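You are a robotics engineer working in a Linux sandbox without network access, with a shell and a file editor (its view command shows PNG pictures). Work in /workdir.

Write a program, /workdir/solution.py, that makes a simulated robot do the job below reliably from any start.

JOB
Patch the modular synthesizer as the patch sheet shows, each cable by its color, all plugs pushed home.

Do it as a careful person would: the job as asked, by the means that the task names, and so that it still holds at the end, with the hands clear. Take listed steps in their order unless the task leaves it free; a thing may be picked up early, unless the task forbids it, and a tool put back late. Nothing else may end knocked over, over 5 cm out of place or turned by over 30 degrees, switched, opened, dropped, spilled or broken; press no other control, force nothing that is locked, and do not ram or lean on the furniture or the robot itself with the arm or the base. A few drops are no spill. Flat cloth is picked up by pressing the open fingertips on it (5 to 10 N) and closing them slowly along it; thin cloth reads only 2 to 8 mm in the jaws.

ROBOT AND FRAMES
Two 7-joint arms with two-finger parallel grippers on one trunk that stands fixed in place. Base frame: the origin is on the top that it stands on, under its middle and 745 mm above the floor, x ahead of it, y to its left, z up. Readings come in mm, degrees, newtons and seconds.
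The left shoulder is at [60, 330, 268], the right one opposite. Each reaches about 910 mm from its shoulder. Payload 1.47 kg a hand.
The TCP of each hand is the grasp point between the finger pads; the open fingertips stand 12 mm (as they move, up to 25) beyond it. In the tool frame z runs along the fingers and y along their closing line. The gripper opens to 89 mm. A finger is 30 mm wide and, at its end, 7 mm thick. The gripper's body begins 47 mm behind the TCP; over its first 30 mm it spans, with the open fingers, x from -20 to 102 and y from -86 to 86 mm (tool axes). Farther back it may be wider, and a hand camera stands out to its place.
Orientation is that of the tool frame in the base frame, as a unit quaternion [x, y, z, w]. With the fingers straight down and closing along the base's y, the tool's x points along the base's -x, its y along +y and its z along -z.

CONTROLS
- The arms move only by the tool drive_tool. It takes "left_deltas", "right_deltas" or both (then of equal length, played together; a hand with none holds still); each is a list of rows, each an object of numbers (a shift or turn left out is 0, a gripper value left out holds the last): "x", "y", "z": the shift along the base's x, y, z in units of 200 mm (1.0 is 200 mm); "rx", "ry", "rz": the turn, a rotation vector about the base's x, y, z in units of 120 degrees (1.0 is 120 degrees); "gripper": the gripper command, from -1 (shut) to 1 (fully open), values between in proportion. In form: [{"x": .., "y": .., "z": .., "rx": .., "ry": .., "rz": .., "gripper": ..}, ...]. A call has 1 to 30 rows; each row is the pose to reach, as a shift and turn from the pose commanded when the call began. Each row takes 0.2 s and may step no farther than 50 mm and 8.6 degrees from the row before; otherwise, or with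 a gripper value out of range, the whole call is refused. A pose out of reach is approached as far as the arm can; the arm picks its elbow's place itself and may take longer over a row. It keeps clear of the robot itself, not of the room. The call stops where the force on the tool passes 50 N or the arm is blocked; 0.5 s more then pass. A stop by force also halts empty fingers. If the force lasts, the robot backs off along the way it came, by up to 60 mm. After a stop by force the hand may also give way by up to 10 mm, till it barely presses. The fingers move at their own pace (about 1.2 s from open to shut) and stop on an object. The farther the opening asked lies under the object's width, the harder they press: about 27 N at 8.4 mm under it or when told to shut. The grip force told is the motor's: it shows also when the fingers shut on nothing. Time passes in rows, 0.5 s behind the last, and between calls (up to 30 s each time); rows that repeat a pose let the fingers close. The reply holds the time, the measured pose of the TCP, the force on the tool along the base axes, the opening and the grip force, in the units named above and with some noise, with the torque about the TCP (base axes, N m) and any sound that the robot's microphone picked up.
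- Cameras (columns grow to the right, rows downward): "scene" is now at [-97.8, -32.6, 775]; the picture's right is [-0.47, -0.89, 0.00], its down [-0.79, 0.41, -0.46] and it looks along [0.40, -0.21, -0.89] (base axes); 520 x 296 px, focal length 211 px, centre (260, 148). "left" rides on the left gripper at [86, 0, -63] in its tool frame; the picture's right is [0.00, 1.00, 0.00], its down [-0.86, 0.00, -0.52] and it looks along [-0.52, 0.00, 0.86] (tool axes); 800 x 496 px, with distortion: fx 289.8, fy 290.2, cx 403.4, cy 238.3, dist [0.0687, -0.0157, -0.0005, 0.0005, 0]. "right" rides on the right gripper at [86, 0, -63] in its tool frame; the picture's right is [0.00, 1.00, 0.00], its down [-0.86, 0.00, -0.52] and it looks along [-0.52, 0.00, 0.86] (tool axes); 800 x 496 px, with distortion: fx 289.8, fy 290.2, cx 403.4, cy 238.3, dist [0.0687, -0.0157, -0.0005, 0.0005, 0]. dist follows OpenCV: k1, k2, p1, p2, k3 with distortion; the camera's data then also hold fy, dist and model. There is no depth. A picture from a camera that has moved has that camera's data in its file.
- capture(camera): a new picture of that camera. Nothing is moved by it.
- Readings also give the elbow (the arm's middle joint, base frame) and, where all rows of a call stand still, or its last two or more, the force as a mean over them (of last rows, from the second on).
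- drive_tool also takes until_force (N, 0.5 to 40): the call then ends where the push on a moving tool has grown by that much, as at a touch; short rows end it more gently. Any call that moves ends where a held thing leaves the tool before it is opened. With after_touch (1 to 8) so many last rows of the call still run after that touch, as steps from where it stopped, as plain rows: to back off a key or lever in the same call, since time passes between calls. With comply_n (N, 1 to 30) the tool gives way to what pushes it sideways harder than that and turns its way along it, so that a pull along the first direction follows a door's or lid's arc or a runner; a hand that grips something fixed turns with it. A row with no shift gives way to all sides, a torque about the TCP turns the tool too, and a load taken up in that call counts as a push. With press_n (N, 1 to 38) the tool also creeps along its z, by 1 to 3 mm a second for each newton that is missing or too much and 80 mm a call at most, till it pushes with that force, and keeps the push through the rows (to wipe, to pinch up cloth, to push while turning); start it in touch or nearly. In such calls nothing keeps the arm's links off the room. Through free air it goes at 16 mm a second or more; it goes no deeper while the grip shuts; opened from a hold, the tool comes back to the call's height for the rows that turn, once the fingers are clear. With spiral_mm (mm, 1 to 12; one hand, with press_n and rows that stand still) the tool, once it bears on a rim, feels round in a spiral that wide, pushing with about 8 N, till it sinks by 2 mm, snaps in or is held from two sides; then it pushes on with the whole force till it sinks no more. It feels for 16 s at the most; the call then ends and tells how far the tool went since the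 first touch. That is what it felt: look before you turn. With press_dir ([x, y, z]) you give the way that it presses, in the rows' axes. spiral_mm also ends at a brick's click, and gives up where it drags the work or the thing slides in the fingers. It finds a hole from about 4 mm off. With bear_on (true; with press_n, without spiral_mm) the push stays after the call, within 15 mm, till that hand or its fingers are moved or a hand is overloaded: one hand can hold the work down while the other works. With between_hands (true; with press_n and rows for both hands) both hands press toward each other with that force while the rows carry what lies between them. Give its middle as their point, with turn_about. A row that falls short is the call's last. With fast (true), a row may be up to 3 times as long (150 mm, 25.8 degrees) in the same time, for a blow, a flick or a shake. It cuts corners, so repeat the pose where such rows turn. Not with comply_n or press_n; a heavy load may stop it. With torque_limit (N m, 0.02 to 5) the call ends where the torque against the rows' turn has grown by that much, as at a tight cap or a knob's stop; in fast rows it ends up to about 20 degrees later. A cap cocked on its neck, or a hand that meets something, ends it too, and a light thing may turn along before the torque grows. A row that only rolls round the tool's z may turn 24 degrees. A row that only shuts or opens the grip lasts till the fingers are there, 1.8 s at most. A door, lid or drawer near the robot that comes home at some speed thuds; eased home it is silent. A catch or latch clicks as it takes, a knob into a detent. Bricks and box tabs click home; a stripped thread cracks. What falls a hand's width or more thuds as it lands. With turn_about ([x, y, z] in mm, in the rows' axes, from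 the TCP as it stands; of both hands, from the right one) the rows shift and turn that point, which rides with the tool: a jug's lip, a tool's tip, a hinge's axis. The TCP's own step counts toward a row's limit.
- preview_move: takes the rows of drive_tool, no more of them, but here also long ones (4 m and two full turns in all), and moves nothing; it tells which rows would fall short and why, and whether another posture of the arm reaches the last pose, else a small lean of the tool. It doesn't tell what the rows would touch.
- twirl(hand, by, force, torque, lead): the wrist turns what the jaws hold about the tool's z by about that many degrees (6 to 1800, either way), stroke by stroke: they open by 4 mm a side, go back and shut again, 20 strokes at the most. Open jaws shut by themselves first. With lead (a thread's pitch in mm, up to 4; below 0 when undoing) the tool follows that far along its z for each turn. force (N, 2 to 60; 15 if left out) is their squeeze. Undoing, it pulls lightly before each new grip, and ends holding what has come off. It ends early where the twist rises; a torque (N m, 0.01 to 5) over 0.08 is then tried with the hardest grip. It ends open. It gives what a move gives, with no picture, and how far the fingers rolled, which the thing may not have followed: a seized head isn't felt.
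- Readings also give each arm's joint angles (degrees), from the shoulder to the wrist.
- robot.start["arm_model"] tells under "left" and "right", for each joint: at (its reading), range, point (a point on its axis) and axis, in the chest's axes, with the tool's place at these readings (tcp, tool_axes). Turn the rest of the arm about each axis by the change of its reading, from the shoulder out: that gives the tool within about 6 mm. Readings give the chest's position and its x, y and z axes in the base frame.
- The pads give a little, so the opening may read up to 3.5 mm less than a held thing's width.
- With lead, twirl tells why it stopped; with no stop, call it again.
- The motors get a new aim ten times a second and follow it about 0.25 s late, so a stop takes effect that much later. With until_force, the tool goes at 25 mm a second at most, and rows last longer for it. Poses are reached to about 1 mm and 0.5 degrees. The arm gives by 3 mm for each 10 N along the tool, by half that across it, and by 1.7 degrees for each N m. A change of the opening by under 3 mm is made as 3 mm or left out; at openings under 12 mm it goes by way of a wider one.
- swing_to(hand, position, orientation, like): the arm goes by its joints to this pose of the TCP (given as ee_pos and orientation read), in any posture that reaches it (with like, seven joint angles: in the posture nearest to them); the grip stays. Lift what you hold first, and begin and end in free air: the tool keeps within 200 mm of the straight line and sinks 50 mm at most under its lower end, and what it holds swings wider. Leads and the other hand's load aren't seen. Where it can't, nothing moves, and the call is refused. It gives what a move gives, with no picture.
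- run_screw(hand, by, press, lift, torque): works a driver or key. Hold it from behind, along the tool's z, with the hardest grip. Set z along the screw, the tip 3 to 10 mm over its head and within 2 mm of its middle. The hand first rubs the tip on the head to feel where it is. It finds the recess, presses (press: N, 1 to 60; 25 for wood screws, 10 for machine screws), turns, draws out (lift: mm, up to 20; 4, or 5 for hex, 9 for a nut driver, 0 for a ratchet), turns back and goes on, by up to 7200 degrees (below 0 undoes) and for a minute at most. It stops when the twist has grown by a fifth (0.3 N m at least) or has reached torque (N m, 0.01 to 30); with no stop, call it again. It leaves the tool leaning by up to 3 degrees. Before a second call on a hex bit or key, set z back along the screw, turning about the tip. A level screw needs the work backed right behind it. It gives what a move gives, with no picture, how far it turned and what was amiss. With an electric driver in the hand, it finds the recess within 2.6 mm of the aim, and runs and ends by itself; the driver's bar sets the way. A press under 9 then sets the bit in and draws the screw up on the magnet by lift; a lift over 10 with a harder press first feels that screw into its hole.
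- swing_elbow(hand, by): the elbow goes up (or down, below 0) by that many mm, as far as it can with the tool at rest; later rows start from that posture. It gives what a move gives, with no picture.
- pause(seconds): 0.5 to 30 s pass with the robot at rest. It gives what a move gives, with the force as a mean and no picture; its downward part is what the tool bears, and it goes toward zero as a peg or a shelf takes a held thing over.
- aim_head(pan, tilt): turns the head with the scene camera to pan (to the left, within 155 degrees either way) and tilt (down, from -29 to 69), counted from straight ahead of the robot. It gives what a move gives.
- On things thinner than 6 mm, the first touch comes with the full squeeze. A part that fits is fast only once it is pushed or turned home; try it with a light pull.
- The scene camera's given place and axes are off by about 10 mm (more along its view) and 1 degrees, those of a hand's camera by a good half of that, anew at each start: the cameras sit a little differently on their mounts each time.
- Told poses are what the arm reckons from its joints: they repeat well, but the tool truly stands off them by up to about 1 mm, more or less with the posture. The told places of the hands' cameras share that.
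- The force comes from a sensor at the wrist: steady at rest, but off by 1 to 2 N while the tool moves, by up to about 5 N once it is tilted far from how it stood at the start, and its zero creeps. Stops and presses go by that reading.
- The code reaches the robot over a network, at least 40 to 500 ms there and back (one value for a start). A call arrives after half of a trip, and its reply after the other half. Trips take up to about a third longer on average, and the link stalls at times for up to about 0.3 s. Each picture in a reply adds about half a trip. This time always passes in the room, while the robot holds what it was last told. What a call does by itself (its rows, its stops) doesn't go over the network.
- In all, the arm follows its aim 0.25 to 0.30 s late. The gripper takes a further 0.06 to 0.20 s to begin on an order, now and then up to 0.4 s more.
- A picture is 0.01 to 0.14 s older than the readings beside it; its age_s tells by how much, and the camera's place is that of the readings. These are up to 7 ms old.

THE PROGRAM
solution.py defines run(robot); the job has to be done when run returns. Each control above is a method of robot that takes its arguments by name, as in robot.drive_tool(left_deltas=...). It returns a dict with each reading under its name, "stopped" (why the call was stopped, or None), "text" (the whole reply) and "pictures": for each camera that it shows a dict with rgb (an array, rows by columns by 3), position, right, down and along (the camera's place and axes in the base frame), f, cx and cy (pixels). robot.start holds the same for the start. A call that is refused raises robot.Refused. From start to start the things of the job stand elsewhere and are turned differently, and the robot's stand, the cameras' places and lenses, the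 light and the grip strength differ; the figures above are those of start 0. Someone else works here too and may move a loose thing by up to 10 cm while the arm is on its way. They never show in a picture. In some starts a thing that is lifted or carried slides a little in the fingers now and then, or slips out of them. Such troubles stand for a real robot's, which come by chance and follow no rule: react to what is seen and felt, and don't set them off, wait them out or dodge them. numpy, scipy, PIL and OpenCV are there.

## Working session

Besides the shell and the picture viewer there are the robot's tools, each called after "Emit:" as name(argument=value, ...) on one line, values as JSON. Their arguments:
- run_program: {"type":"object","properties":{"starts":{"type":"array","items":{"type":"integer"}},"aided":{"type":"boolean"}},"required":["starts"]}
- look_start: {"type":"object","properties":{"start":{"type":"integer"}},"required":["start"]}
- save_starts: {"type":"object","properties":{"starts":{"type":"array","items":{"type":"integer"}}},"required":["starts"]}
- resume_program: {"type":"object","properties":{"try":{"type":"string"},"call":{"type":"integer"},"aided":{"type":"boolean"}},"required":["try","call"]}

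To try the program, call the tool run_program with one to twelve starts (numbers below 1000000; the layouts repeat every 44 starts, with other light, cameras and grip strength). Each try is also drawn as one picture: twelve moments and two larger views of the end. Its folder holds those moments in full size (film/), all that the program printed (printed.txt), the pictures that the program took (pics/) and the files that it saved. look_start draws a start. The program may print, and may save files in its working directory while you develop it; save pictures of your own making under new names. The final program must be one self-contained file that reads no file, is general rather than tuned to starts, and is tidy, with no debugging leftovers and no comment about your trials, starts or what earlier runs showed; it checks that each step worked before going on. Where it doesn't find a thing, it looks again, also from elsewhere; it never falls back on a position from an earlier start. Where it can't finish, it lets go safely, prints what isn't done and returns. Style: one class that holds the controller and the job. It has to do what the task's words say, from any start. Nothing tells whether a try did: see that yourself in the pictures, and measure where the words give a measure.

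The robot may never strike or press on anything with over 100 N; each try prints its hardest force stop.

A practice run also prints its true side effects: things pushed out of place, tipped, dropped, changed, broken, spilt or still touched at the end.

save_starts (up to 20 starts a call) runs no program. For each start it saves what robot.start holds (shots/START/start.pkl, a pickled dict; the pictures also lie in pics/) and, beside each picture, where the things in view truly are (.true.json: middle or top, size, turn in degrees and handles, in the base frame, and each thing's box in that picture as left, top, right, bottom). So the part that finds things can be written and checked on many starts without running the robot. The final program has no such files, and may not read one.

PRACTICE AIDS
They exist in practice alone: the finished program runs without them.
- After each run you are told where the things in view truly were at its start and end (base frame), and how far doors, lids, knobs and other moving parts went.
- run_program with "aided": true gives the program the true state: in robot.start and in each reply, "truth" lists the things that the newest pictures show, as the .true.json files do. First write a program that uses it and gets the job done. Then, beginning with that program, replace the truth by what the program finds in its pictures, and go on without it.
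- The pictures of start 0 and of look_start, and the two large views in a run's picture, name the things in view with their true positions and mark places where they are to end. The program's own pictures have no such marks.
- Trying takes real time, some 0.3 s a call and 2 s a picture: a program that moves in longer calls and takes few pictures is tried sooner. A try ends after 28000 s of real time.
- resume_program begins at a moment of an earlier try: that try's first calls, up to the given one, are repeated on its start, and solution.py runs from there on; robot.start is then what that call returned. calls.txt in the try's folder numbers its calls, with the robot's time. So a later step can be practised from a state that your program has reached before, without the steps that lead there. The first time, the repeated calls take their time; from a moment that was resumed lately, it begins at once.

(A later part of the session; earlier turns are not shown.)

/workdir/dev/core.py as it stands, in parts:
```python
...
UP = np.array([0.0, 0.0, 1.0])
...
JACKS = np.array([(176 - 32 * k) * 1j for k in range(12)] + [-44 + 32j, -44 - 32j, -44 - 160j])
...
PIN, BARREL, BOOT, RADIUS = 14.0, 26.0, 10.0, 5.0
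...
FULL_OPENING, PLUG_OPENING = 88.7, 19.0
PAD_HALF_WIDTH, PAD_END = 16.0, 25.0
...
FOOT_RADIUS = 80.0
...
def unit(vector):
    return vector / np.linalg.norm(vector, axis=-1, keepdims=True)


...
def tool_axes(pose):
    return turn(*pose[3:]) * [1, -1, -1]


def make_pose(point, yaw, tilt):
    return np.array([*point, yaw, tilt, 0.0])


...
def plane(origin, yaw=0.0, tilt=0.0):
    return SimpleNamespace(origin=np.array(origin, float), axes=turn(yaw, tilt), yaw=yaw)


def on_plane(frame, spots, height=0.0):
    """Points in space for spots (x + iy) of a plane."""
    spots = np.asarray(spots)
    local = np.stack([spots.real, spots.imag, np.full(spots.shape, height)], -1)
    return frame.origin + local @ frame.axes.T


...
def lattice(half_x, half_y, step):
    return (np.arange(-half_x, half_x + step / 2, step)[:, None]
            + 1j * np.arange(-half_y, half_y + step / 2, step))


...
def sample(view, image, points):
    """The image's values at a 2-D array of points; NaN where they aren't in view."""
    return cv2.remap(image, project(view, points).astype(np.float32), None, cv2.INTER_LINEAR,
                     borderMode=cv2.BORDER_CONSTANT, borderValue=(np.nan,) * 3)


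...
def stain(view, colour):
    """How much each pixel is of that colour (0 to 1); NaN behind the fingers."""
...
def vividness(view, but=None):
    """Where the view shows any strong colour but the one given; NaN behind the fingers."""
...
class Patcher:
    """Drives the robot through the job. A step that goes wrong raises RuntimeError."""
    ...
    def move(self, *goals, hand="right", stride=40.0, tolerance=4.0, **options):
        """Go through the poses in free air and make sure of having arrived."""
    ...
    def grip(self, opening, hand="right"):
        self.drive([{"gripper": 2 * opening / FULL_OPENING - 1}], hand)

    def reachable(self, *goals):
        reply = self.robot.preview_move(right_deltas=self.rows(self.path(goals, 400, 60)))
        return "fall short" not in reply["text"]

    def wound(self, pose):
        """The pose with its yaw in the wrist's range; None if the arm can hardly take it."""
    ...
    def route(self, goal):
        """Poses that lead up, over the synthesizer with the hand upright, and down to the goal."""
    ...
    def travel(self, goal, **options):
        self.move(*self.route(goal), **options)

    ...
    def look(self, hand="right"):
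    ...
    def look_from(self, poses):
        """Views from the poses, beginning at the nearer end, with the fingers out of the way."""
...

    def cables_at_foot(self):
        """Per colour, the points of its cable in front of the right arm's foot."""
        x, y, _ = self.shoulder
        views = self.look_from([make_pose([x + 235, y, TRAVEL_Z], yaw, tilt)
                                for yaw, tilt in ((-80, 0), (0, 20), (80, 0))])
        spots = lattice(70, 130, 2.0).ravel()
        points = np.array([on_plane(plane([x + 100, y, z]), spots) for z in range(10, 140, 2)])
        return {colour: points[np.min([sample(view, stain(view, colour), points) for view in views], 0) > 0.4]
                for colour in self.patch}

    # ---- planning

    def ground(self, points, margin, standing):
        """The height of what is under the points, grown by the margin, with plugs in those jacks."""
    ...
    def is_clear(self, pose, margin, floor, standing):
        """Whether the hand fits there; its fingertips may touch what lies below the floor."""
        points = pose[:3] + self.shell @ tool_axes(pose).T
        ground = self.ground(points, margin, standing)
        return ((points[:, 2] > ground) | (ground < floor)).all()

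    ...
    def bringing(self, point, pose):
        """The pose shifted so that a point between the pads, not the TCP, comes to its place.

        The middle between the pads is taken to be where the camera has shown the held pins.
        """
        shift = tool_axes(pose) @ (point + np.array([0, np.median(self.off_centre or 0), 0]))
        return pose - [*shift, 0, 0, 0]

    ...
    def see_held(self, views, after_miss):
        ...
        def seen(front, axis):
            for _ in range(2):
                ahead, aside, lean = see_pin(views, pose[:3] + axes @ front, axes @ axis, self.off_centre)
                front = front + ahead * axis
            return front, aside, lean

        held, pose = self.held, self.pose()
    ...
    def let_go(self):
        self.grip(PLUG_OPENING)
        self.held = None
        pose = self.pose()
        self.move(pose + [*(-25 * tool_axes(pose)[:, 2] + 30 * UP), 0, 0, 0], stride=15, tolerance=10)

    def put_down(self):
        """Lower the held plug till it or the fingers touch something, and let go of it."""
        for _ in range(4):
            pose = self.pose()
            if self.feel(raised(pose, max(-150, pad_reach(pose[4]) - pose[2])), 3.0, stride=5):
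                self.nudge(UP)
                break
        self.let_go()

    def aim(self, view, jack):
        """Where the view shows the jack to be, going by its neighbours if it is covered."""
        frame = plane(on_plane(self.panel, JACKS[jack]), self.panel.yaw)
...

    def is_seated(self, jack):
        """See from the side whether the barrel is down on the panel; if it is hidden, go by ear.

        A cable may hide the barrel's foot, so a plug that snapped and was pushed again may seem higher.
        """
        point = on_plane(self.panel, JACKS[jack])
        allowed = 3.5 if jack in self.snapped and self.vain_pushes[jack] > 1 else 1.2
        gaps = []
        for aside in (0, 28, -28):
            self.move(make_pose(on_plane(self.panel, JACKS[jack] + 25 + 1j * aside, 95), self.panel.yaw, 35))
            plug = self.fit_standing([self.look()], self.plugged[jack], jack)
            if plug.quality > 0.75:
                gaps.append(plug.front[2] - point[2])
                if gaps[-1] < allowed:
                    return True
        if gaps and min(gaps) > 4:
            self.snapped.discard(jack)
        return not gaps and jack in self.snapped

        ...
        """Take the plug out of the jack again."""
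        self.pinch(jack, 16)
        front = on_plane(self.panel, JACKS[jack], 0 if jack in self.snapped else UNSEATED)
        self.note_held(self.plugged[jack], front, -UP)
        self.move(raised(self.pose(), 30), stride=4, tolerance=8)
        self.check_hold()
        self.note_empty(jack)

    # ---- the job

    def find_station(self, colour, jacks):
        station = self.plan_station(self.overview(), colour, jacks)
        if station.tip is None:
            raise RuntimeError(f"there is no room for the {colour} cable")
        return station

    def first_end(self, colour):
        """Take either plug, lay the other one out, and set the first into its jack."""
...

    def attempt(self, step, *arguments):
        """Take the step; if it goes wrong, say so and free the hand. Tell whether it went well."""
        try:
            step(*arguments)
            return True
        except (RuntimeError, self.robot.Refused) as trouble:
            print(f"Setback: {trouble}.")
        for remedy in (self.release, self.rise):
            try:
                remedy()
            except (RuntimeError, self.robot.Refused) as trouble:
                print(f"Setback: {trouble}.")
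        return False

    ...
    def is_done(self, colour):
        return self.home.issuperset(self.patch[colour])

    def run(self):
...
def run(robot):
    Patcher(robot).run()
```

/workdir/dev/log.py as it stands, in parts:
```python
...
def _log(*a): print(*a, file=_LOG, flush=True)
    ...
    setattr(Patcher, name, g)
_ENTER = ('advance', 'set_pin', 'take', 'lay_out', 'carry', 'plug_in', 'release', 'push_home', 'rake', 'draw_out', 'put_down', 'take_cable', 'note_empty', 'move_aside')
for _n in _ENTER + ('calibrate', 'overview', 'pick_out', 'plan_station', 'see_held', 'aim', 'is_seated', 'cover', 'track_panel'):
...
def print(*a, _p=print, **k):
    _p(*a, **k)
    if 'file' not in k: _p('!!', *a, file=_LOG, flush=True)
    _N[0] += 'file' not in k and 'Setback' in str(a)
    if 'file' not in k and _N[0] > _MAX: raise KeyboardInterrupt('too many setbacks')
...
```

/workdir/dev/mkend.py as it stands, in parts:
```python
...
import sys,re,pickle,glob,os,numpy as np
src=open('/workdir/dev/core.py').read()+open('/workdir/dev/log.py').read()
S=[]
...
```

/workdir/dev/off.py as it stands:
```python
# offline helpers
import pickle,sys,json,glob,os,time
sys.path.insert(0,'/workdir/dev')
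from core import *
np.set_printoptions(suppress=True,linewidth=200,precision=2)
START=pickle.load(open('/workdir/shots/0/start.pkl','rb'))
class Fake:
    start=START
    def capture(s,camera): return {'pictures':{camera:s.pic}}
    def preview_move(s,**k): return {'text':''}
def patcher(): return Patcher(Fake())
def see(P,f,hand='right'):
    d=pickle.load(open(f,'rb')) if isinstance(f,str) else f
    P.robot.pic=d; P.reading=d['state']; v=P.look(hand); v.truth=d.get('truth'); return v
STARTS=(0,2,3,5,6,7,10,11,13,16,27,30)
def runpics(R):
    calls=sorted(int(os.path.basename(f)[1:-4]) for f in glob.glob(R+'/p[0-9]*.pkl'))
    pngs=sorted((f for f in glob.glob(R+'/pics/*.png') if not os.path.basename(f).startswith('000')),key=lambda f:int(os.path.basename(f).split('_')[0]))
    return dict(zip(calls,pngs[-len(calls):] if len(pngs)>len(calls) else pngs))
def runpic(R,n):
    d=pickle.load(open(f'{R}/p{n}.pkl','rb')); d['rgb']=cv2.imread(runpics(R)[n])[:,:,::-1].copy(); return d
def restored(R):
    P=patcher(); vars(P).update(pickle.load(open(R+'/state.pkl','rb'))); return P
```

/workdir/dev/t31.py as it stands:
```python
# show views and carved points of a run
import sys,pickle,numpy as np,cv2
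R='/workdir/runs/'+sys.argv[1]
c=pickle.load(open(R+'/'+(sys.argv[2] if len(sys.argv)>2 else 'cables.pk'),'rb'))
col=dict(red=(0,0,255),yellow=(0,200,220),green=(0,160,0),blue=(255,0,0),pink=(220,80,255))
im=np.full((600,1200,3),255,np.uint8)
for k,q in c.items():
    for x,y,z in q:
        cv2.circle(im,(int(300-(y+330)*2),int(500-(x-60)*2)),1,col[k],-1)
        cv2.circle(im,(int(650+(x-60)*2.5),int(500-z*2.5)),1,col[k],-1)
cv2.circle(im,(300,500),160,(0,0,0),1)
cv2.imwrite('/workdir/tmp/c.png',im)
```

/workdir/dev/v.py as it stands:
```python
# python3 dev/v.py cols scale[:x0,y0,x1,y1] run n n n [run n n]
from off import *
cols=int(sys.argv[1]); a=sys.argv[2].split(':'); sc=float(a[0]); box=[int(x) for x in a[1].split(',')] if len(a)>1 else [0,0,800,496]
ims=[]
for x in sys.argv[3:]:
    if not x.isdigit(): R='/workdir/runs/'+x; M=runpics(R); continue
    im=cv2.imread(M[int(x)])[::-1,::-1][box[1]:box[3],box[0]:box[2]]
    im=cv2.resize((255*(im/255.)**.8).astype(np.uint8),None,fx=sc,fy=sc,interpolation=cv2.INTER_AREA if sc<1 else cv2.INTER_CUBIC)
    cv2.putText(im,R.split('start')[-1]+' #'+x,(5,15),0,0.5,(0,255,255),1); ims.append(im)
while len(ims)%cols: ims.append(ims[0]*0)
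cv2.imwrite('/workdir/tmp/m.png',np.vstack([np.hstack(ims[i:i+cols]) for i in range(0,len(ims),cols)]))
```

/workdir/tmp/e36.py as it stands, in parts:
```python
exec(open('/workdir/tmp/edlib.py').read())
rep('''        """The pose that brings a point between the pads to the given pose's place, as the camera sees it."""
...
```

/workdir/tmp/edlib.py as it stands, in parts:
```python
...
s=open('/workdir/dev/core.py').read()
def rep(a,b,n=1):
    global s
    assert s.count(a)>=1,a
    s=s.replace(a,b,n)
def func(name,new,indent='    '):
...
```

View /workdir/tmp/m.png

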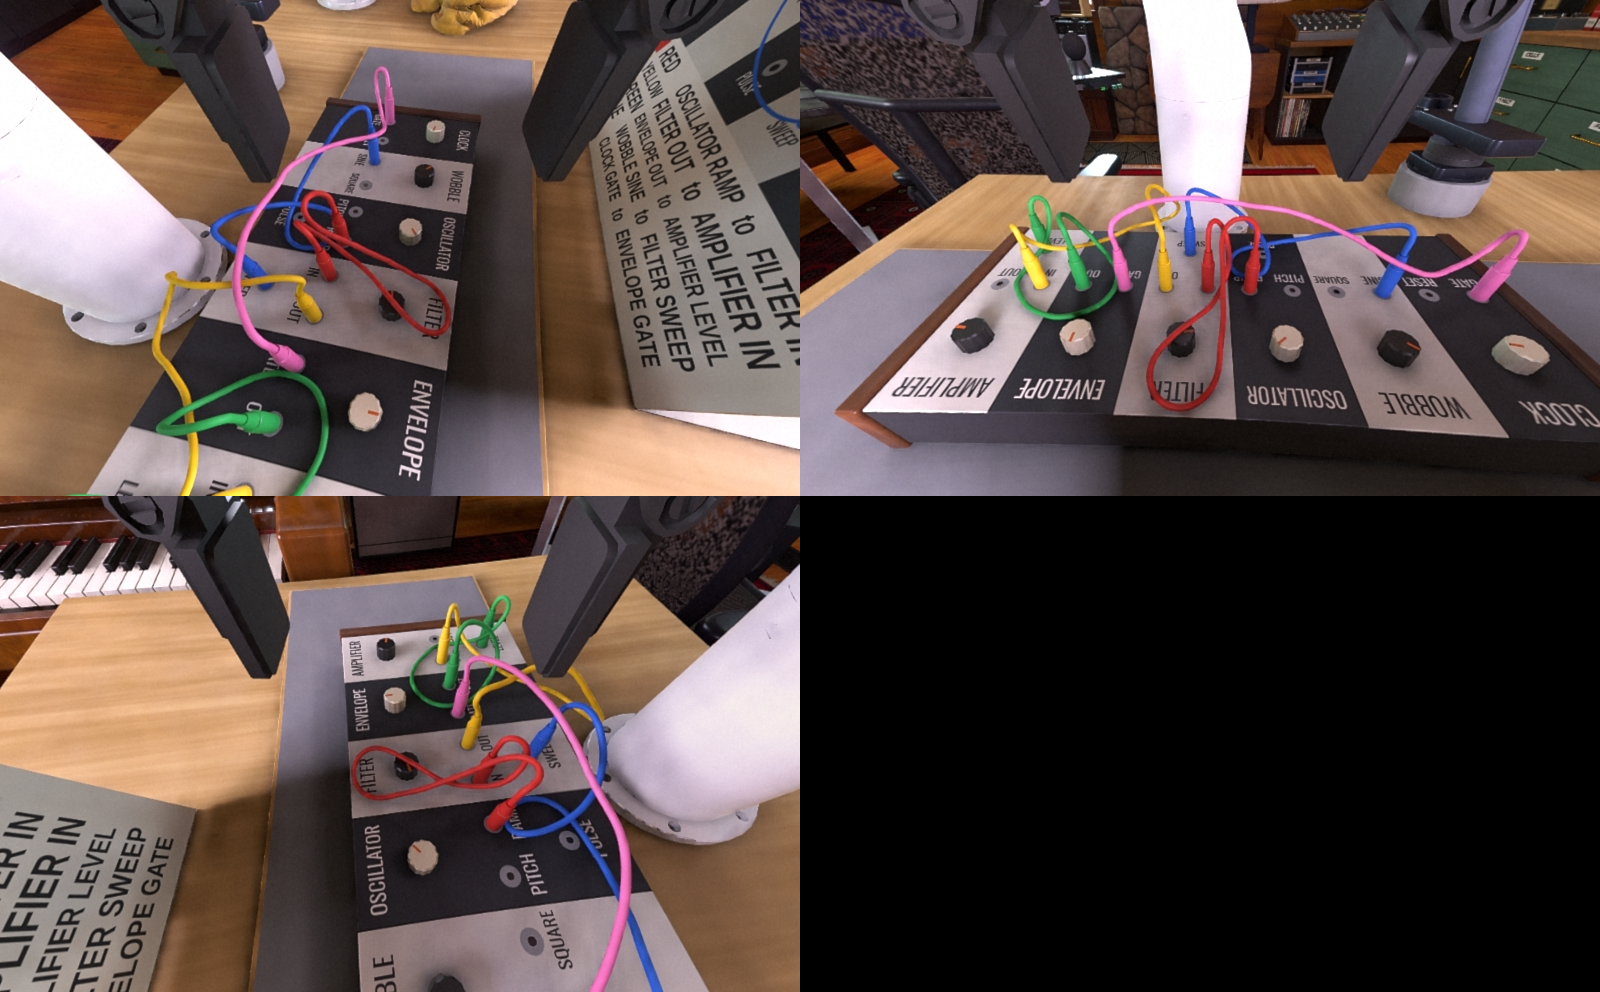

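```bash
cd /workdir && cat > tmp/body1.py <<'E'
def body(p):
    y=-330
    for x,dy,z,yaw,tilt in ((265,0,230,-90,0),(230,0,230,-90,0),(230,-60,200,-90,0),(200,-100,200,-90,15),(240,-60,200,-45,0),(230,0,230,0,0),(265,0,200,0,0),(240,60,200,45,0),(230,60,200,90,0),(200,100,200,90,15),(230,0,230,90,0),(265,0,230,90,0)):
        try:
            p.travel(make_pose([x,y+dy,z],yaw,tilt),tolerance=15); p.look()
        except RuntimeError as e: _log('!!',e,x,dy,z,yaw,tilt)
E
python3 dev/mkend.py tmp/body1.py >/dev/null; python3 -c "import solution"
```

```text
(no output)
```

Emit:
resume_program(try="025_start46", call=763, aided=true)

```text
start 46: the program ran to its end; ended at 1324 s after 25 calls; force stops 0; side effects: ms yellow cable is still touched; picture: runs/027_start46/film.png
truly, at the start (base frame, mm): red synth cable middle [303.0, 18.0, 11.0]; yellow synth cable middle [284.0, -574.0, 11.0]; yellow synth plug middle [175.0, -553.0, 14.0], turned -92.0 degrees; yellow synth plug middle [174.0, -587.0, 14.0], turned -92.0 degrees; green synth cable middle [305.0, 86.0, 11.0]; blue synth cable middle [282.0, -642.0, 11.0]; blue synth plug middle [173.0, -621.0, 14.0], turned -92.0 degrees; blue synth plug middle [172.0, -655.0, 14.0], turned -92.0 degrees; pink synth cable middle [301.0, -50.0, 11.0]; patch sheet middle [571.0, -158.0, 133.0], turned -92.0 degrees; synth kit board middle [273.0, -278.0, 5.0], turned -92.0 degrees; modular synthesizer middle [247.0, -310.0, 38.0], turned -92.0 degrees
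truly, at the end (base frame, mm): red synth cable middle [267.0, -323.0, 81.0]; red synth plug middle [240.0, -294.0, 65.0], turned 101.0 degrees; red synth plug middle [239.0, -326.0, 65.0], turned 103.0 degrees; yellow synth cable middle [190.0, -394.0, 83.0]; yellow synth plug middle [238.0, -358.0, 65.0], turned -74.0 degrees; yellow synth plug middle [235.0, -454.0, 65.0], turned 113.0 degrees; green synth cable middle [223.0, -437.0, 73.0]; green synth plug middle [236.0, -422.0, 65.0], turned -64.0 degrees; green synth plug middle [190.0, -468.0, 65.0], turned 54.0 degrees; blue synth cable middle [206.0, -274.0, 81.0]; blue synth plug middle [195.0, -341.0, 65.0], turned -97.0 degrees; pink synth cable middle [224.0, -258.0, 98.0]; pink synth plug middle [237.0, -390.0, 65.0], turned -128.0 degrees; modular synthesizer middle [248.0, -310.0, 38.0], turned -92.0 degrees; synth kit board middle [274.0, -278.0, 5.0], turned -92.0 degrees; patch sheet middle [571.0, -158.0, 133.0], turned -92.0 degrees
```

```bash
cd /workdir; cut -c1-200 runs/027_start46/log.txt; python3 dev/v.py 3 0.6 027_start46 $(grep PIC runs/027_start46/log.txt | sed 's/ *#\([0-9]*\).*/\1/')
```

```text
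state 025_start46 0.6000000000000512
   #1 t1298 r1 [289.3 -41.9 270.1] [-0.  -0.1  0.1] F [ 0.5 -0.1 -0.3] o 88.8 q [40, -22, 10, 131, 4, 70, 48]   
   #2 t1302 r20 [ 264.9 -330.1  230.6] [-89.7   0.2   0. ] F [ 0.5  0.2 -0.2] o 88.8 q [4, -58, -3, 159, -2, 79, 92]   
   #3 PIC 1 right
   #4 t1304 r3 [ 230.7 -330.4  229.3] [-90.2   0.2  -0. ] F [ 0.5  0.3 -0.1] o 88.8 q [4, -68, -3, 163, -3, 86, 93]   
   #5 PIC 2 right
   #6 t1305 r4 [ 229.4 -390.4  200.1] [-90.2  -0.1  -0.1] F [ 0.5  0.2 -0.1] o 88.8 q [-3, -68, -13, 167, -12, 81, 84]   
   #7 PIC 3 right
   #8 t1307 r5 [ 199.7 -429.3  200.3] [-89.9  14.8   0. ] F [0.5 0.2 0. ] o 88.8 q [-8, -66, -33, 162, -16, 87, 70]   
   #9 PIC 4 right
   #10 t1310 r9 [ 240.4 -389.4  200. ] [-44.7   0.    0.1] F [ 0.3  0.  -0.1] o 88.8 q [12, -69, -24, 165, -22, 82, 50]   
   #11 PIC 5 right
   #12 t1312 r8 [ 229.9 -330.7  230.2] [-0.2 -0.1 -0.2] F [ 0.3  0.  -0.2] o 88.8 q [31, -74, -20, 162, -19, 91, 25]   
   #13 PIC 6 right
   #14 t1314 r4 [ 265.  -330.3  199.5] [-0.3  0.3  0.1] F [0.2 0.2 0. ] o 88.8 q [32, -64, -26, 163, -24, 80, 25]   
   #15 PIC 7 right
   #16 t1316 r9 [ 239.4 -269.6  200.3] [45.5 -0.   0.1] F [ 0.6  0.  -0.4] o 88.8 q [51, -69, -25, 165, -24, 84, -1]   
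   #17 PIC 8 right
   #18 t1318 r8 [ 230.4 -270.4  200.2] [89.8 -0.4  0.1] F [ 0.7  0.1 -0.2] o 88.8 q [62, -78, -31, 165, -30, 91, -36]   
   #19 PIC 9 right
   #20 t1320 r5 [ 199.7 -229.2  200.3] [89.8 15.4 -0.2] F [ 0.6  0.1 -0.3] o 88.8 q [73, -57, -19, 160, -22, 90, -22]   
   #21 PIC 10 right
   #22 t1322 r5 [ 230.3 -330.5  229.8] [90.2 -0.1  0.2] F [ 0.6  0.2 -0.1] o 88.8 q [59, -86, -32, 159, -33, 104, -42]   
   #23 PIC 11 right
   #24 t1323 r3 [ 265.1 -330.4  229.5] [90.2  0.2 -0.3] F [ 0.4  0.1 -0.1] o 88.8 q [62, -80, -37, 156, -38, 99, -43]   
   #25 PIC 12 right
```

View /workdir/tmp/m.png

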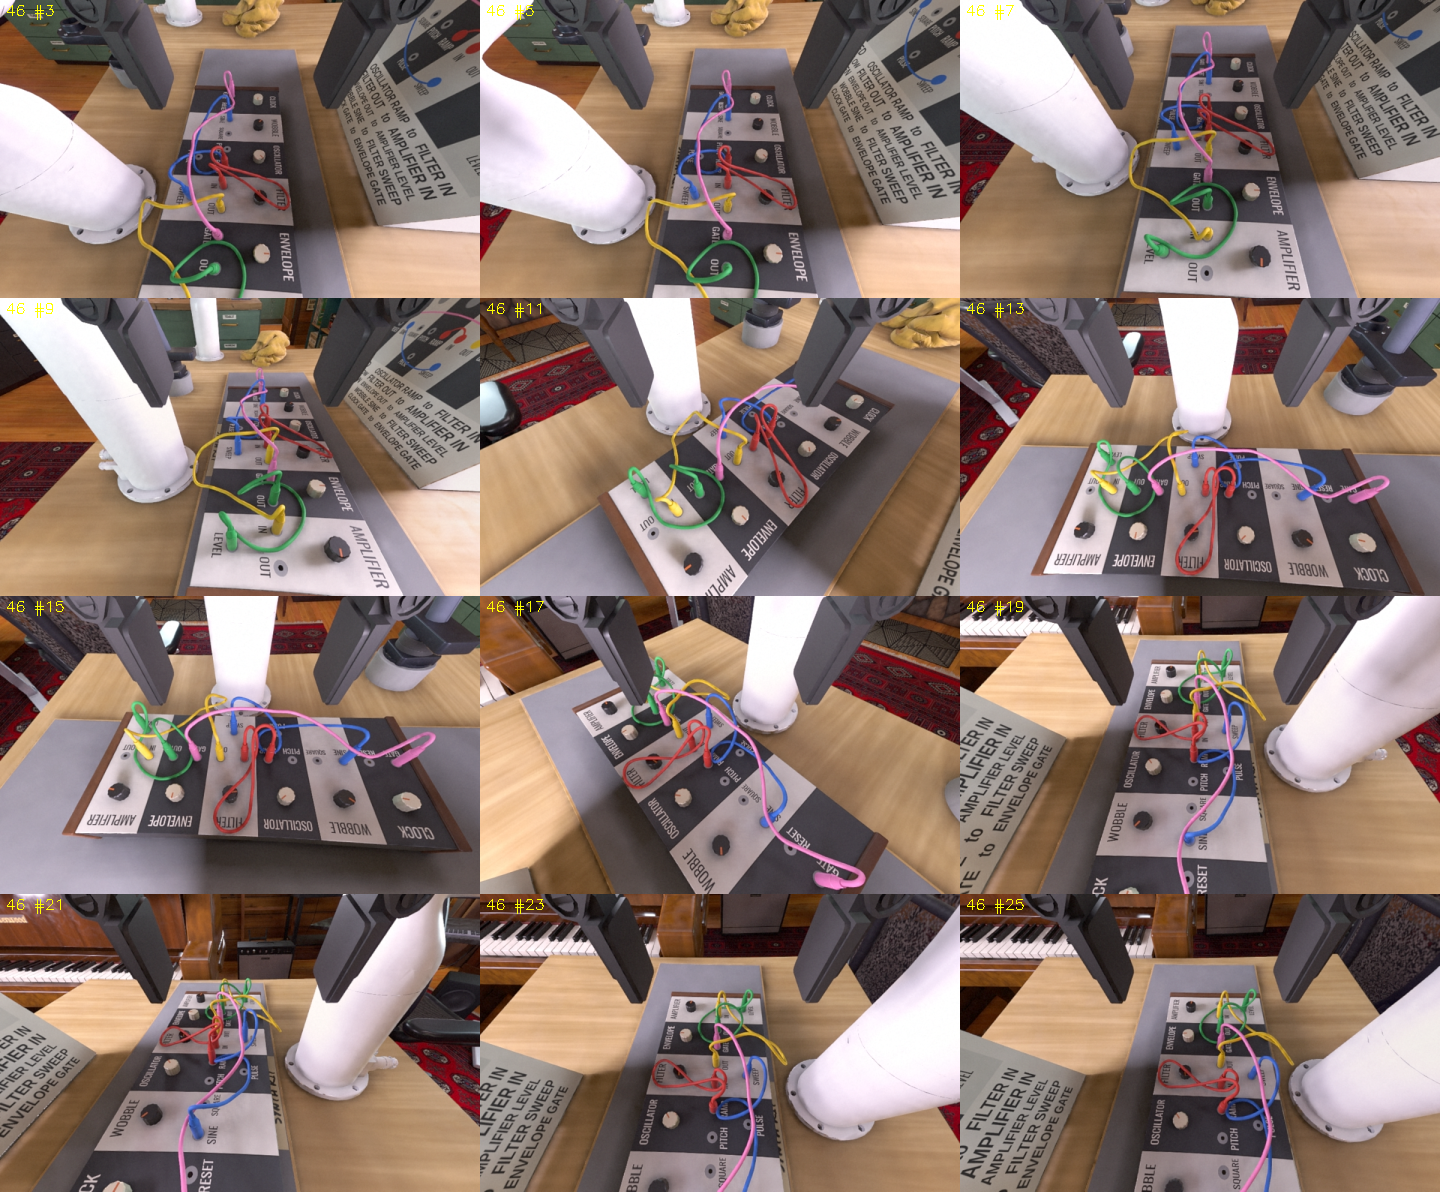

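```bash
cd /workdir && cat > dev/t32.py <<'E'
from off import *
R='/workdir/runs/027_start46'; P=restored(R)
views=[see(P,runpic(R,n)) for n in (7,11,13,17,19)]
x,y,_=P.shoulder
t=time.time()
spots = lattice(70, 130, 2.0).ravel()
points = np.array([on_plane(plane([x + 100, y, z]), spots) for z in range(10, 140, 2)])
points=points[points[...,2]>P.ground(points,-3,[])-1]; print(points.shape)
points=points[:len(points)//100*100].reshape(-1,100,3)
out={}
mode=sys.argv[1]
for c in P.patch:
    ims=[stain(v,c) for v in views]
    if 'd' in mode: ims=[np.where(v.hidden,np.nan,cv2.dilate(np.nan_to_num(i),np.ones((3,3)))).astype(np.float32) for v,i in zip(views,ims)]
    S=np.array([sample(v,i,points) for v,i in zip(views,ims)])
    if 'o' in mode:
        O=np.array([sample(v,vividness(v,c),points) for v in views])
        yes=(S>0.5).sum(0); no=((S<=0.5)&(O<0.5)).sum(0)
        ok=(yes>=3)&(no==0)
    else: ok=(S>float(sys.argv[2])).sum(0)>=4
    q=out[c]=points[ok]
    if len(q):
        d=np.linalg.norm((q-P.shoulder)[:,:2],axis=1); print(c,len(q),np.sort(d)[:40:8].round(),q[d.argmin()])
print(time.time()-t)
pickle.dump(out,open(R+'/cables.pk','wb'))
E
cd dev; for m in "v 0.3" "d 0.5" "do 0.5"; do python3 t32.py $m; python3 t31.py 027_start46; cp ../tmp/c.png "../tmp/c_${m% *}.png"; done; python3 -c "
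import cv2,numpy as np
cv2.imwrite('/workdir/tmp/c.png',np.vstack([cv2.imread(f'/workdir/tmp/c_{m}.png')[130:480] for m in ('v','d','do')]))"
```

```text
(506445, 3)
pink 811 [140. 141. 142. 142. 142.] [ 200. -332.  102.]
blue 1015 [118. 120. 120. 120. 121.] [ 178. -330.   98.]
red 141 [166. 167. 168. 168. 169.] [ 226. -320.  102.]
yellow 909 [80. 81. 82. 82. 83.] [ 132. -364.   50.]
green 302 [165. 166. 167. 168. 168.] [ 200. -418.   68.]
1.429866075515747
(506445, 3)
pink 1477 [138. 139. 140. 140. 140.] [ 198. -326.   98.]
blue 2038 [117. 118. 118. 119. 120.] [ 176. -316.   94.]
red 252 [165. 166. 166. 167. 167.] [ 224. -312.   98.]
yellow 1887 [79. 80. 80. 81. 81.] [ 132. -362.   52.]
green 626 [165. 166. 166. 167. 167.] [ 198. -420.   66.]
1.4516754150390625
(506445, 3)
pink 966 [ 96. 123. 125. 126. 130.] [ 144. -284.   10.]
blue 1512 [118. 120. 120. 121. 121.] [ 178. -324.   98.]
red 167 [166. 167. 168. 168. 169.] [ 226. -326.   86.]
yellow 1630 [79. 81. 82. 82. 82.] [ 134. -358.   58.]
green 468 [163. 165. 166. 166. 167.] [ 194. -422.   62.]
3.3167591094970703
```

View /workdir/tmp/c.png

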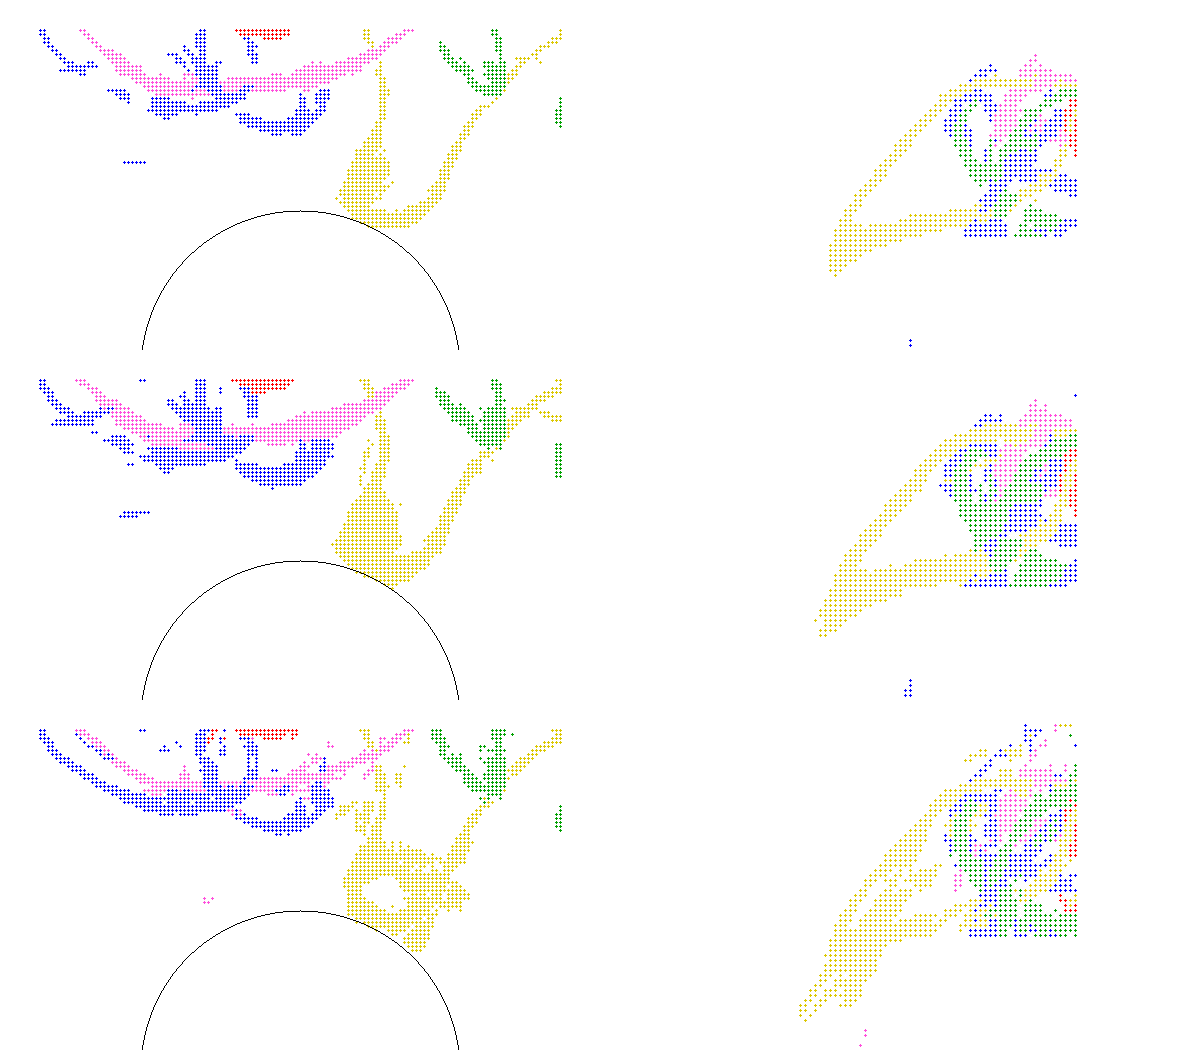

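```bash
cd /workdir && cat tmp/edlib.py; cat > tmp/ed.py <<'E'
exec(open('/workdir/tmp/edlib.py').read())
func('cables_at_foot','''    def cables_at_foot(self):
        """Per colour, the points of its cable in front of the right arm's foot, by four of five views."""
        x, y, _ = self.shoulder
        views = self.look_from([make_pose([x + 180, y + 60 * np.sign(yaw), 200], yaw, 0)
                                for yaw in range(-90, 91, 45)])
        spots = lattice(80, 150, 2.0).ravel()
        points = np.array([on_plane(plane([x + 110, y, z]), spots) for z in range(20, 130, 2)])
        in_air = points[..., 2] > self.ground(points, 6, [])
        return {colour: points[in_air & (sum(sample(view, stain(view, colour), points) > 0.3
                                             for view in views) >= 4)] for colour in self.patch}

''','    ')
rep('''    def is_seated(self, jack):
        """See from the side whether the barrel is down on the panel; if it is hidden, go by ear.

        A cable may hide the barrel's foot, so a plug that snapped and was pushed again may seem higher.
        """
        point = on_plane(self.panel, JACKS[jack])
        allowed = 3.5 if jack in self.snapped and self.vain_pushes[jack] > 1 else 1.2
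''','''    def is_seated(self, jack, allowed):
        """See from the side whether the barrel is that near to the panel; if it is hidden, go by ear."""
        point = on_plane(self.panel, JACKS[jack])
''')
rep('''        self.let_go()
        if not self.is_seated(jack):
''','''        self.let_go()
        # A cable may hide the barrel's foot, so a plug that snapped and was pushed again may seem higher.
        if not self.is_seated(jack, 3.5 if jack in self.snapped and self.vain_pushes[jack] > 1 else 1.2):
''')
rep('''    # ---- the job
''','''    def lift_over(self, colour, cables):
        """Swing the cable's loop over its plugs like a skipping rope, so that nothing pulls at them."""
        def fits(pose):
            x, y, z = ((strands - pose[:3]) @ tool_axes(pose)).T
            under_fingers = (abs(x) < PAD_HALF_WIDTH + 2) & (abs(abs(y) - 19) < 7) & (z < PAD_END + 2)
            return (under_fingers.sum() < 8 and self.wound(pose) is not None
                    and self.is_clear(pose, 4, 0, self.plugged) and self.reachable(*self.route(pose)))

        strands = np.concatenate(list(cables.values()))
        one, other = on_plane(self.panel, JACKS[sorted(self.patch[colour])], BARREL + BOOT)
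        back = unit(np.cross(one - other, UP))
        back *= np.sign(back[0])
        options = [(point, self.bringing([0, 0, 14], make_pose(point, yaw, 30)))
                   for point in sorted(cables[colour][::5], key=lambda point: point @ back)
                   if all(np.linalg.norm(point - missed) > 12 for missed in self.missed)
                   for yaw in (0, 20, -20, 40, -40, 60, -60)]
        point, pose = next(((point, pose) for point, pose in options if fits(pose)), (None, None))
        if pose is None:
            raise RuntimeError(f"the {colour} cable can't be taken")
        self.missed.append(point)
        self.grip(PLUG_OPENING + 11)
        self.travel(pose - [*(55 * tool_axes(pose)[:, 2]), 0, 0, 0])
        self.move(pose, stride=6, until_force=5)
        self.grip(0)
        if self.reading["right_opening"] < 1.5:
            raise RuntimeError(f"the {colour} cable isn't in the fingers")
        inward = np.array([back, UP]).T @ (np.array([back, UP]) @ (one - point))
        swing = [inward + np.linalg.norm(inward) * (np.sin(angle) * UP - np.cos(angle) * back)
                 for angle in np.radians([45, 90, 125, 155])]
        self.move(*(pose + [*shift, 0, 0, 0] for shift in swing), stride=6, until_force=5)
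        self.let_go()

    # ---- the job
''')
rep('''    def attempt(self, step, *arguments):
''','''    def free_foot(self):
        """See to it that no cable hangs against the right arm's foot."""
        for _ in range(5):
            cables = self.cables_at_foot()
            strays = [colour for colour, points in cables.items()
                      if (np.linalg.norm((points - self.shoulder)[:, :2], axis=1) < FOOT_RADIUS + 10).sum() > 10]
            if not strays:
                return
            self.attempt(self.lift_over, strays[0], cables)
        raise RuntimeError(f"the {strays[0]} cable may still hang against the arm")

    def inspect(self, allowed):
        """Look at every plug once more, since work on the other cables may have lifted it."""
        for jack in sorted(self.home, key=lambda jack: JACKS[jack].imag):
            if not self.is_seated(jack, allowed):
                self.home.discard(jack)

    def attempt(self, step, *arguments):
''')
rep('''            self.move(make_pose(on_plane(self.panel, JACKS[jack] + 25 + 1j * aside, 95), self.panel.yaw, 35))
''','''            spot = JACKS[jack] + 25 + 1j * aside
            self.travel(make_pose(on_plane(self.panel, spot, 95), self.panel.yaw, 35))
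''')
rep('''        for _ in range(2):
            for colour, _ in product(order, range(10)):
                if not self.is_done(colour):
                    self.attempt(self.advance, colour)
''','''        for allowed in (2.0, 3.5):
            for colour, _ in product(order, range(10)):
                if not self.is_done(colour):
                    self.attempt(self.advance, colour)
            self.attempt(self.free_foot)
            self.attempt(self.inspect, allowed)
''')
open('/workdir/dev/core.py','w').write(s)
E
python3 tmp/ed.py; sed -i "s/'note_empty', 'move_aside')/'note_empty', 'move_aside', 'free_foot', 'inspect')/" dev/log.py; cat >> dev/log.py <<'E'
_caf = Patcher.cables_at_foot
def _caf2(s):
    r = _caf(s); _pk.dump(r, open(f'cables{s.robot.n}.pk', 'wb'))
    _log('  foot', {c: (int((d < 90).sum()), int(np.sort(d)[10])) for c, q in r.items() if len(d := np.linalg.norm((q - s.shoulder)[:, :2], axis=1)) > 10})
    return r
Patcher.cables_at_foot = _caf2
E
cat > tmp/body1.py <<'E'
def body(p):
    p.attempt(p.free_foot); p.attempt(p.inspect,2.0); p.attempt(p.overview); print(p.home)
E
python3 dev/mkend.py tmp/body1.py >/dev/null; python3 -c "import solution"
```

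```text
import re
s=open('/workdir/dev/core.py').read()
def rep(a,b,n=1):
    global s
    assert s.count(a)>=1,a
    s=s.replace(a,b,n)
def func(name,new,indent='    '):
    global s
    m=re.search(r'^%s(@staticmethod\n%s)?def %s\(.*?(?=^%s(def |# ----|@static)|^def |^class |\Z)'%(indent,indent,name,indent),s,re.S|re.M)
    assert m,name
    tail='\n\n' if indent else '\n\n\n'
    if indent and s[m.end():].startswith('def '): tail='\n\n\n'
    s=s[:m.start()]+(new.strip('\n')+tail if new else '')+s[m.end():]
```

Emit:
resume_program(try="025_start46", call=763, aided=true)

```text
start 46: the program ran to its end; ended at 1379 s after 60 calls; force stops 0; side effects: none; picture: runs/028_start46/film.png
truly, at the start (base frame, mm): red synth cable middle [303.0, 18.0, 11.0]; yellow synth cable middle [284.0, -574.0, 11.0]; yellow synth plug middle [175.0, -553.0, 14.0], turned -92.0 degrees; yellow synth plug middle [174.0, -587.0, 14.0], turned -92.0 degrees; green synth cable middle [305.0, 86.0, 11.0]; blue synth cable middle [282.0, -642.0, 11.0]; blue synth plug middle [173.0, -621.0, 14.0], turned -92.0 degrees; blue synth plug middle [172.0, -655.0, 14.0], turned -92.0 degrees; pink synth cable middle [301.0, -50.0, 11.0]; patch sheet middle [571.0, -158.0, 133.0], turned -92.0 degrees; synth kit board middle [273.0, -278.0, 5.0], turned -92.0 degrees; modular synthesizer middle [247.0, -310.0, 38.0], turned -92.0 degrees
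truly, at the end (base frame, mm): red synth cable middle [267.0, -323.0, 81.0]; red synth plug middle [240.0, -294.0, 65.0], turned 101.0 degrees; red synth plug middle [239.0, -326.0, 65.0], turned 103.0 degrees; yellow synth cable middle [200.0, -386.0, 94.0]; yellow synth plug middle [238.0, -358.0, 67.0], turned -76.0 degrees; yellow synth plug middle [235.0, -454.0, 65.0], turned 113.0 degrees; green synth cable middle [223.0, -437.0, 73.0]; green synth plug middle [236.0, -422.0, 65.0], turned -64.0 degrees; green synth plug middle [190.0, -468.0, 65.0], turned 54.0 degrees; blue synth cable middle [206.0, -274.0, 81.0]; blue synth plug middle [195.0, -341.0, 65.0], turned -98.0 degrees; blue synth plug middle [243.0, -198.0, 65.0], turned 88.0 degrees; pink synth cable middle [231.0, -254.0, 104.0]; pink synth plug middle [237.0, -390.0, 65.0], turned -128.0 degrees; modular synthesizer middle [248.0, -310.0, 38.0], turned -92.0 degrees; yellow band t-shirt middle [312.0, 308.0, 35.0], its own corners (two of the hem, then the upper outer ends) [[354.0, 334.0, 1.0], [314.0, 297.0, 1.0], [199.0, 335.0, 1.0], [282.0, 344.0, 1.0]], the middle of its top edge [280.0, 329.0, 59.0], 16% lying open
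Setback: the right hand didn't get there (stopped in row 16 (right hand): the force on the tool changed by as much as was asked; the commanded pose now lies on the row's line, as far along as the tool got).
{0, 2, 5, 6, 8, 9, 10, 13, 14}
```

```bash
cd /workdir; cut -c1-200 runs/028_start46/log.txt | grep -v "PIC\|truth"
```

```text
state 025_start46 0.6000000000000512
   #1 t1298 r1 [289.3 -41.9 270.1] [-0.  -0.1  0.1] F [ 0.5  0.  -0.1] o 88.8 q [40, -22, 10, 131, 4, 70, 48]   
> free_foot ()
   #2 t1302 r20 [ 240.4 -270.3  200.4] [90.  -0.1 -0.1] F [ 0.6  0.2 -0.2] o 88.8 q [47, -68, -23, 165, -21, 82, -48]   
   #4 t1305 r9 [ 239.7 -270.4  200.1] [45.2  0.2 -0.2] F [ 0.6  0.1 -0.2] o 88.8 q [35, -65, -13, 166, -12, 79, -13]   
   #6 t1308 r9 [ 240.3 -329.7  199.6] [ 0.2 -0.1  0.3] F [0.4 0.1 0. ] o 88.8 q [15, -68, -12, 167, -11, 80, 12]   
   #8 t1310 r9 [ 239.9 -389.6  200.7] [-45.3   0.3   0. ] F [ 0.3  0.3 -0.3] o 88.8 q [-4, -64, -12, 166, -11, 78, 38]   
   #10 t1312 r8 [ 240.2 -389.9  199.8] [-90.    0.   -0.3] F [ 0.4  0.  -0.4] o 88.8 q [-17, -63, -1, 166, -1, 77, 73]   
  foot {'pink': (0, 140), 'blue': (0, 120), 'red': (0, 166), 'yellow': (126, 81), 'green': (0, 167)}
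   #13 t1316 r1 [ 240.2 -389.9  199.7] [-90.    0.   -0.3] F [ 0.4  0.1 -0.3] o 29.7 q [-17, -63, -1, 166, -1, 77, 73]   
   #14 t1320 r17 [ 189.2 -375.9  145.6] [-20.   29.9   0.1] F [-0.1  0.5 -0.5] o 29.7 q [5, -39, -25, 161, -10, 85, 13]   
   #15 t1323 r10 [ 165.3 -366.2   98.6] [-19.9  29.8   0.1] F [ 0.2  0.5 -0.4] o 29.7 q [4, -39, -27, 170, -13, 77, 14] {'until_force': 5}  
   #16 t1325 r1 [ 165.3 -366.2   98.6] [-19.9  29.8   0.1] F [ 0.3  0.5 -0.3] o 2.3 q [4, -40, -27, 170, -13, 77, 14]   
   #17 t1329 r22 [ 201.4 -367.2  164.6] [-19.8  30.6  -0.1] F [ 1.   1.4 -5.5] o 2.3 q [7, -37, -23, 158, -8, 88, 14] {'until_force': 5} STOP 16 the force on the tool changed by as much as was asked; 
!! Setback: the right hand didn't get there (stopped in row 16 (right hand): the force on the tool changed by as much as was asked; the commanded pose now lies on the row's line, as far along as the t
> release ()
   #18 t1330 r1 [ 201.4 -367.7  165.6] [-20.   30.1  -0.1] F [ 0.1  0.5 -0.8] o 18.5 q [7, -38, -23, 158, -8, 88, 15]   
   #19 t1331 r1 [ 201.4 -368.2  185.3] [-19.9  30.   -0.1] F [-0.1  0.5 -0.5] o 18.5 q [7, -40, -22, 155, -7, 92, 15]   
   #20 t1335 r18 [ 239.8 -389.3  199.1] [-90.    0.2   0.2] F [0.4 0.1 0.1] o 18.5 q [-17, -63, -1, 166, -1, 77, 72]   
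   #21 t1337 r1 [ 240.4 -389.9  199.2] [-90.    0.2   0.2] F [0.5 0.2 0. ] o 88.4 q [-17, -63, -1, 166, -1, 77, 72]   
   #23 t1339 r9 [ 240.  -390.   200.3] [-45.    0.1  -0. ] F [ 0.5  0.2 -0.1] o 88.4 q [-5, -64, -11, 166, -10, 78, 38]   
   #25 t1342 r9 [ 239.7 -330.2  199.9] [-0.  -0.1  0.1] F [ 0.3  0.1 -0.2] o 88.4 q [15, -68, -12, 167, -11, 81, 12]   
   #27 t1344 r9 [ 240.2 -269.8  200.2] [45.2  0.2 -0.2] F [ 0.5 -0.1 -0.2] o 88.4 q [35, -64, -13, 166, -12, 79, -14]   
   #29 t1347 r8 [ 239.8 -270.1  199.4] [90.  -0.3  0.2] F [ 0.5  0.  -0.2] o 88.4 q [47, -68, -23, 165, -21, 82, -49]   
  foot {'pink': (0, 159), 'blue': (0, 120), 'red': (0, 166), 'yellow': (0, 103), 'green': (0, 166)}
> inspect (2.00)
   #31 t1354 r22 [ 215.9 -469.5  150.1] [-1.9 35.3 -0.2] F [ 0.1  0.2 -0.2] o 88.4 q [14, -22, -38, 149, -23, 86, -7]   
  fit {colour=green front=[ 191.7 -467.9   53.3] axis=[-0.001, 0.004, -1.0] views=1 quality=0.7623568}
< is_seated True
   #33 t1355 r4 [ 261.9 -454.9  150.7] [-1.8 35.2  0.2] F [ 0.   0.5 -0.3] o 88.4 q [17, -13, -37, 142, -16, 84, -8]   
  fit {colour=yellow front=[ 236.1 -454.1   55.5] axis=[0.0, -0.001, -1.0] views=1 quality=0.8964408}
< is_seated True
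   #35 t1357 r3 [ 262.3 -423.4  149.6] [-2.  34.7 -0.1] F [ 0.   0.8 -0.3] o 88.4 q [20, -16, -35, 144, -14, 84, -3]   
  fit {colour=green front=[ 237.1 -422.1   55.3] axis=[0.0, 0.0, -1.0] views=1 quality=0.9156883}
< is_seated True
   #37 t1358 r3 [ 263.  -391.   149.6] [-1.7 35.  -0.1] F [ 0.   0.8 -0.8] o 88.4 q [22, -16, -32, 145, -11, 84, 0]   
  fit {colour=pink front=[ 238.1 -390.    55.2] axis=[-0.001, 0.002, -1.0] views=1 quality=0.9480132}
< is_seated True
   #39 t1360 r3 [ 263.4 -359.   149.7] [-1.7 35.   0.1] F [-0.1  0.5 -0.3] o 88.4 q [23, -16, -28, 146, -7, 84, 3]   
  fit {colour=yellow front=[ 239.  -358.5   57.1] axis=[0.0, 0.007, -1.0] views=1 quality=0.9379306}
   #41 t1361 r3 [ 265.6 -331.4  151.2] [-1.7 35.   0.2] F [ 0.   0.6 -0.3] o 88.4 q [26, -16, -27, 146, -4, 84, 7]   
  fit {colour=yellow front=[ 239.  -358.6   57.1] axis=[-0.0, 0.004, -1.0] views=1 quality=0.90566087}
   #43 t1363 r4 [ 262.4 -387.1  148.6] [-2.  35.  -0.3] F [ 0.2  0.6 -0.3] o 88.4 q [22, -16, -31, 146, -11, 84, 1]   
  fit {colour=yellow front=[ 239.  -358.6   57. ] axis=[0.001, 0.005, -1.0] views=1 quality=0.9395809}
< is_seated False
   #45 t1364 r4 [ 220.7 -341.9  150.4] [-1.8 35.1  0. ] F [ 0.   0.6 -0.4] o 88.4 q [24, -27, -26, 154, -8, 86, 9]   
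  fit {colour=blue front=[ 195.6 -340.8   54.7] axis=[-0.0, 0.001, -1.0] views=1 quality=0.9620001}
< is_seated True
   #47 t1366 r4 [ 265.4 -326.6  149.6] [-1.7 35.1  0.1] F [ 0.   0.3 -0.6] o 88.4 q [26, -16, -25, 146, -4, 84, 7]   
  fit {colour=red front=[ 240.  -326.1   54.5] axis=[-0.0, 0.003, -1.0] views=1 quality=0.8983482}
< is_seated True
   #49 t1368 r3 [ 266.1 -295.2  150.6] [-1.5 34.9  0.1] F [-0.2  0.7 -0.4] o 88.4 q [27, -16, -22, 146, 0, 83, 10]   
  fit {colour=red front=[ 241.  -294.2   54.7] axis=[-0.001, 0.001, -1.0] views=1 quality=0.9814825}
< is_seated True
   #51 t1370 r5 [ 268.6 -198.9  149.9] [-2.1 34.9 -0.2] F [-0.2  0.6 -0.4] o 88.4 q [36, -10, -15, 142, 11, 81, 19]   
  fit {colour=blue front=[ 244.  -198.2   54.2] axis=[-0.001, -0.001, -1.0] views=1 quality=0.81754607}
< is_seated True
   #53 t1371 r4 [ 271.3 -135.2  149.6] [-1.6 35.1 -0. ] F [ 0.1  0.7 -0.1] o 88.4 q [39, -4, -10, 136, 17, 79, 23]   
  fit {colour=pink front=[ 245.9 -134.3   54.6] axis=[-0.0, -0.0, -1.0] views=1 quality=0.95488465}
< is_seated True
   #55 t1373 r7 [288.3 -42.1 270.2] [-0.2 -0.1  0.2] F [ 0.6  0.  -0.2] o 88.4 q [46, -22, 5, 131, 2, 70, 50]   
   #57 t1376 r9 [ 280.4 -312.   269.4] [-0.1 -0.1 -0.1] F [ 0.2  0.3 -0.2] o 88.4 q [32, -57, -18, 151, -15, 85, 23]   
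   #59 t1378 r9 [ 280.3 -562.   270.8] [ 0.3  0.2 -0.1] F [0.5 0.5 0.1] o 88.4 q [24, -56, -49, 135, -39, 90, -8]   
< overview 
  seen {'pink': 158, 'blue': 11, 'red': -4, 'yellow': -121, 'green': -148}
!! {0, 2, 5, 6, 8, 9, 10, 13, 14}
```

```bash
cd /workdir && cat > tmp/ed.py <<'E'
exec(open('/workdir/tmp/edlib.py').read())
rep('''        """Swing the cable's loop over its plugs like a skipping rope, so that nothing pulls at them."""
''','''        """Swing the cable's loop over its plugs like a skipping rope, as far as it goes without a pull."""
''')
rep('''        swing = [inward + np.linalg.norm(inward) * (np.sin(angle) * UP - np.cos(angle) * back)
                 for angle in np.radians([45, 90, 125, 155])]
        self.move(*(pose + [*shift, 0, 0, 0] for shift in swing), stride=6, until_force=5)
''','''        swing = [inward + 0.8 * np.linalg.norm(inward) * (np.sin(angle) * UP - np.cos(angle) * back)
                 for angle in np.radians([45, 90, 120, 145])]
        with suppress(RuntimeError):
            self.move(*(pose + [*shift, 0, 0, 0] for shift in swing), stride=4, until_force=2.5)
''')
open('/workdir/dev/core.py','w').write(s)
E
python3 tmp/ed.py
cat > tmp/body1.py <<'E'
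def body(p):
    p.read_sheet=p.calibrate=lambda:None
    p.run()
E
python3 dev/mkend.py tmp/body1.py >/dev/null; python3 -c "import solution"
```

```text
(no output)
```

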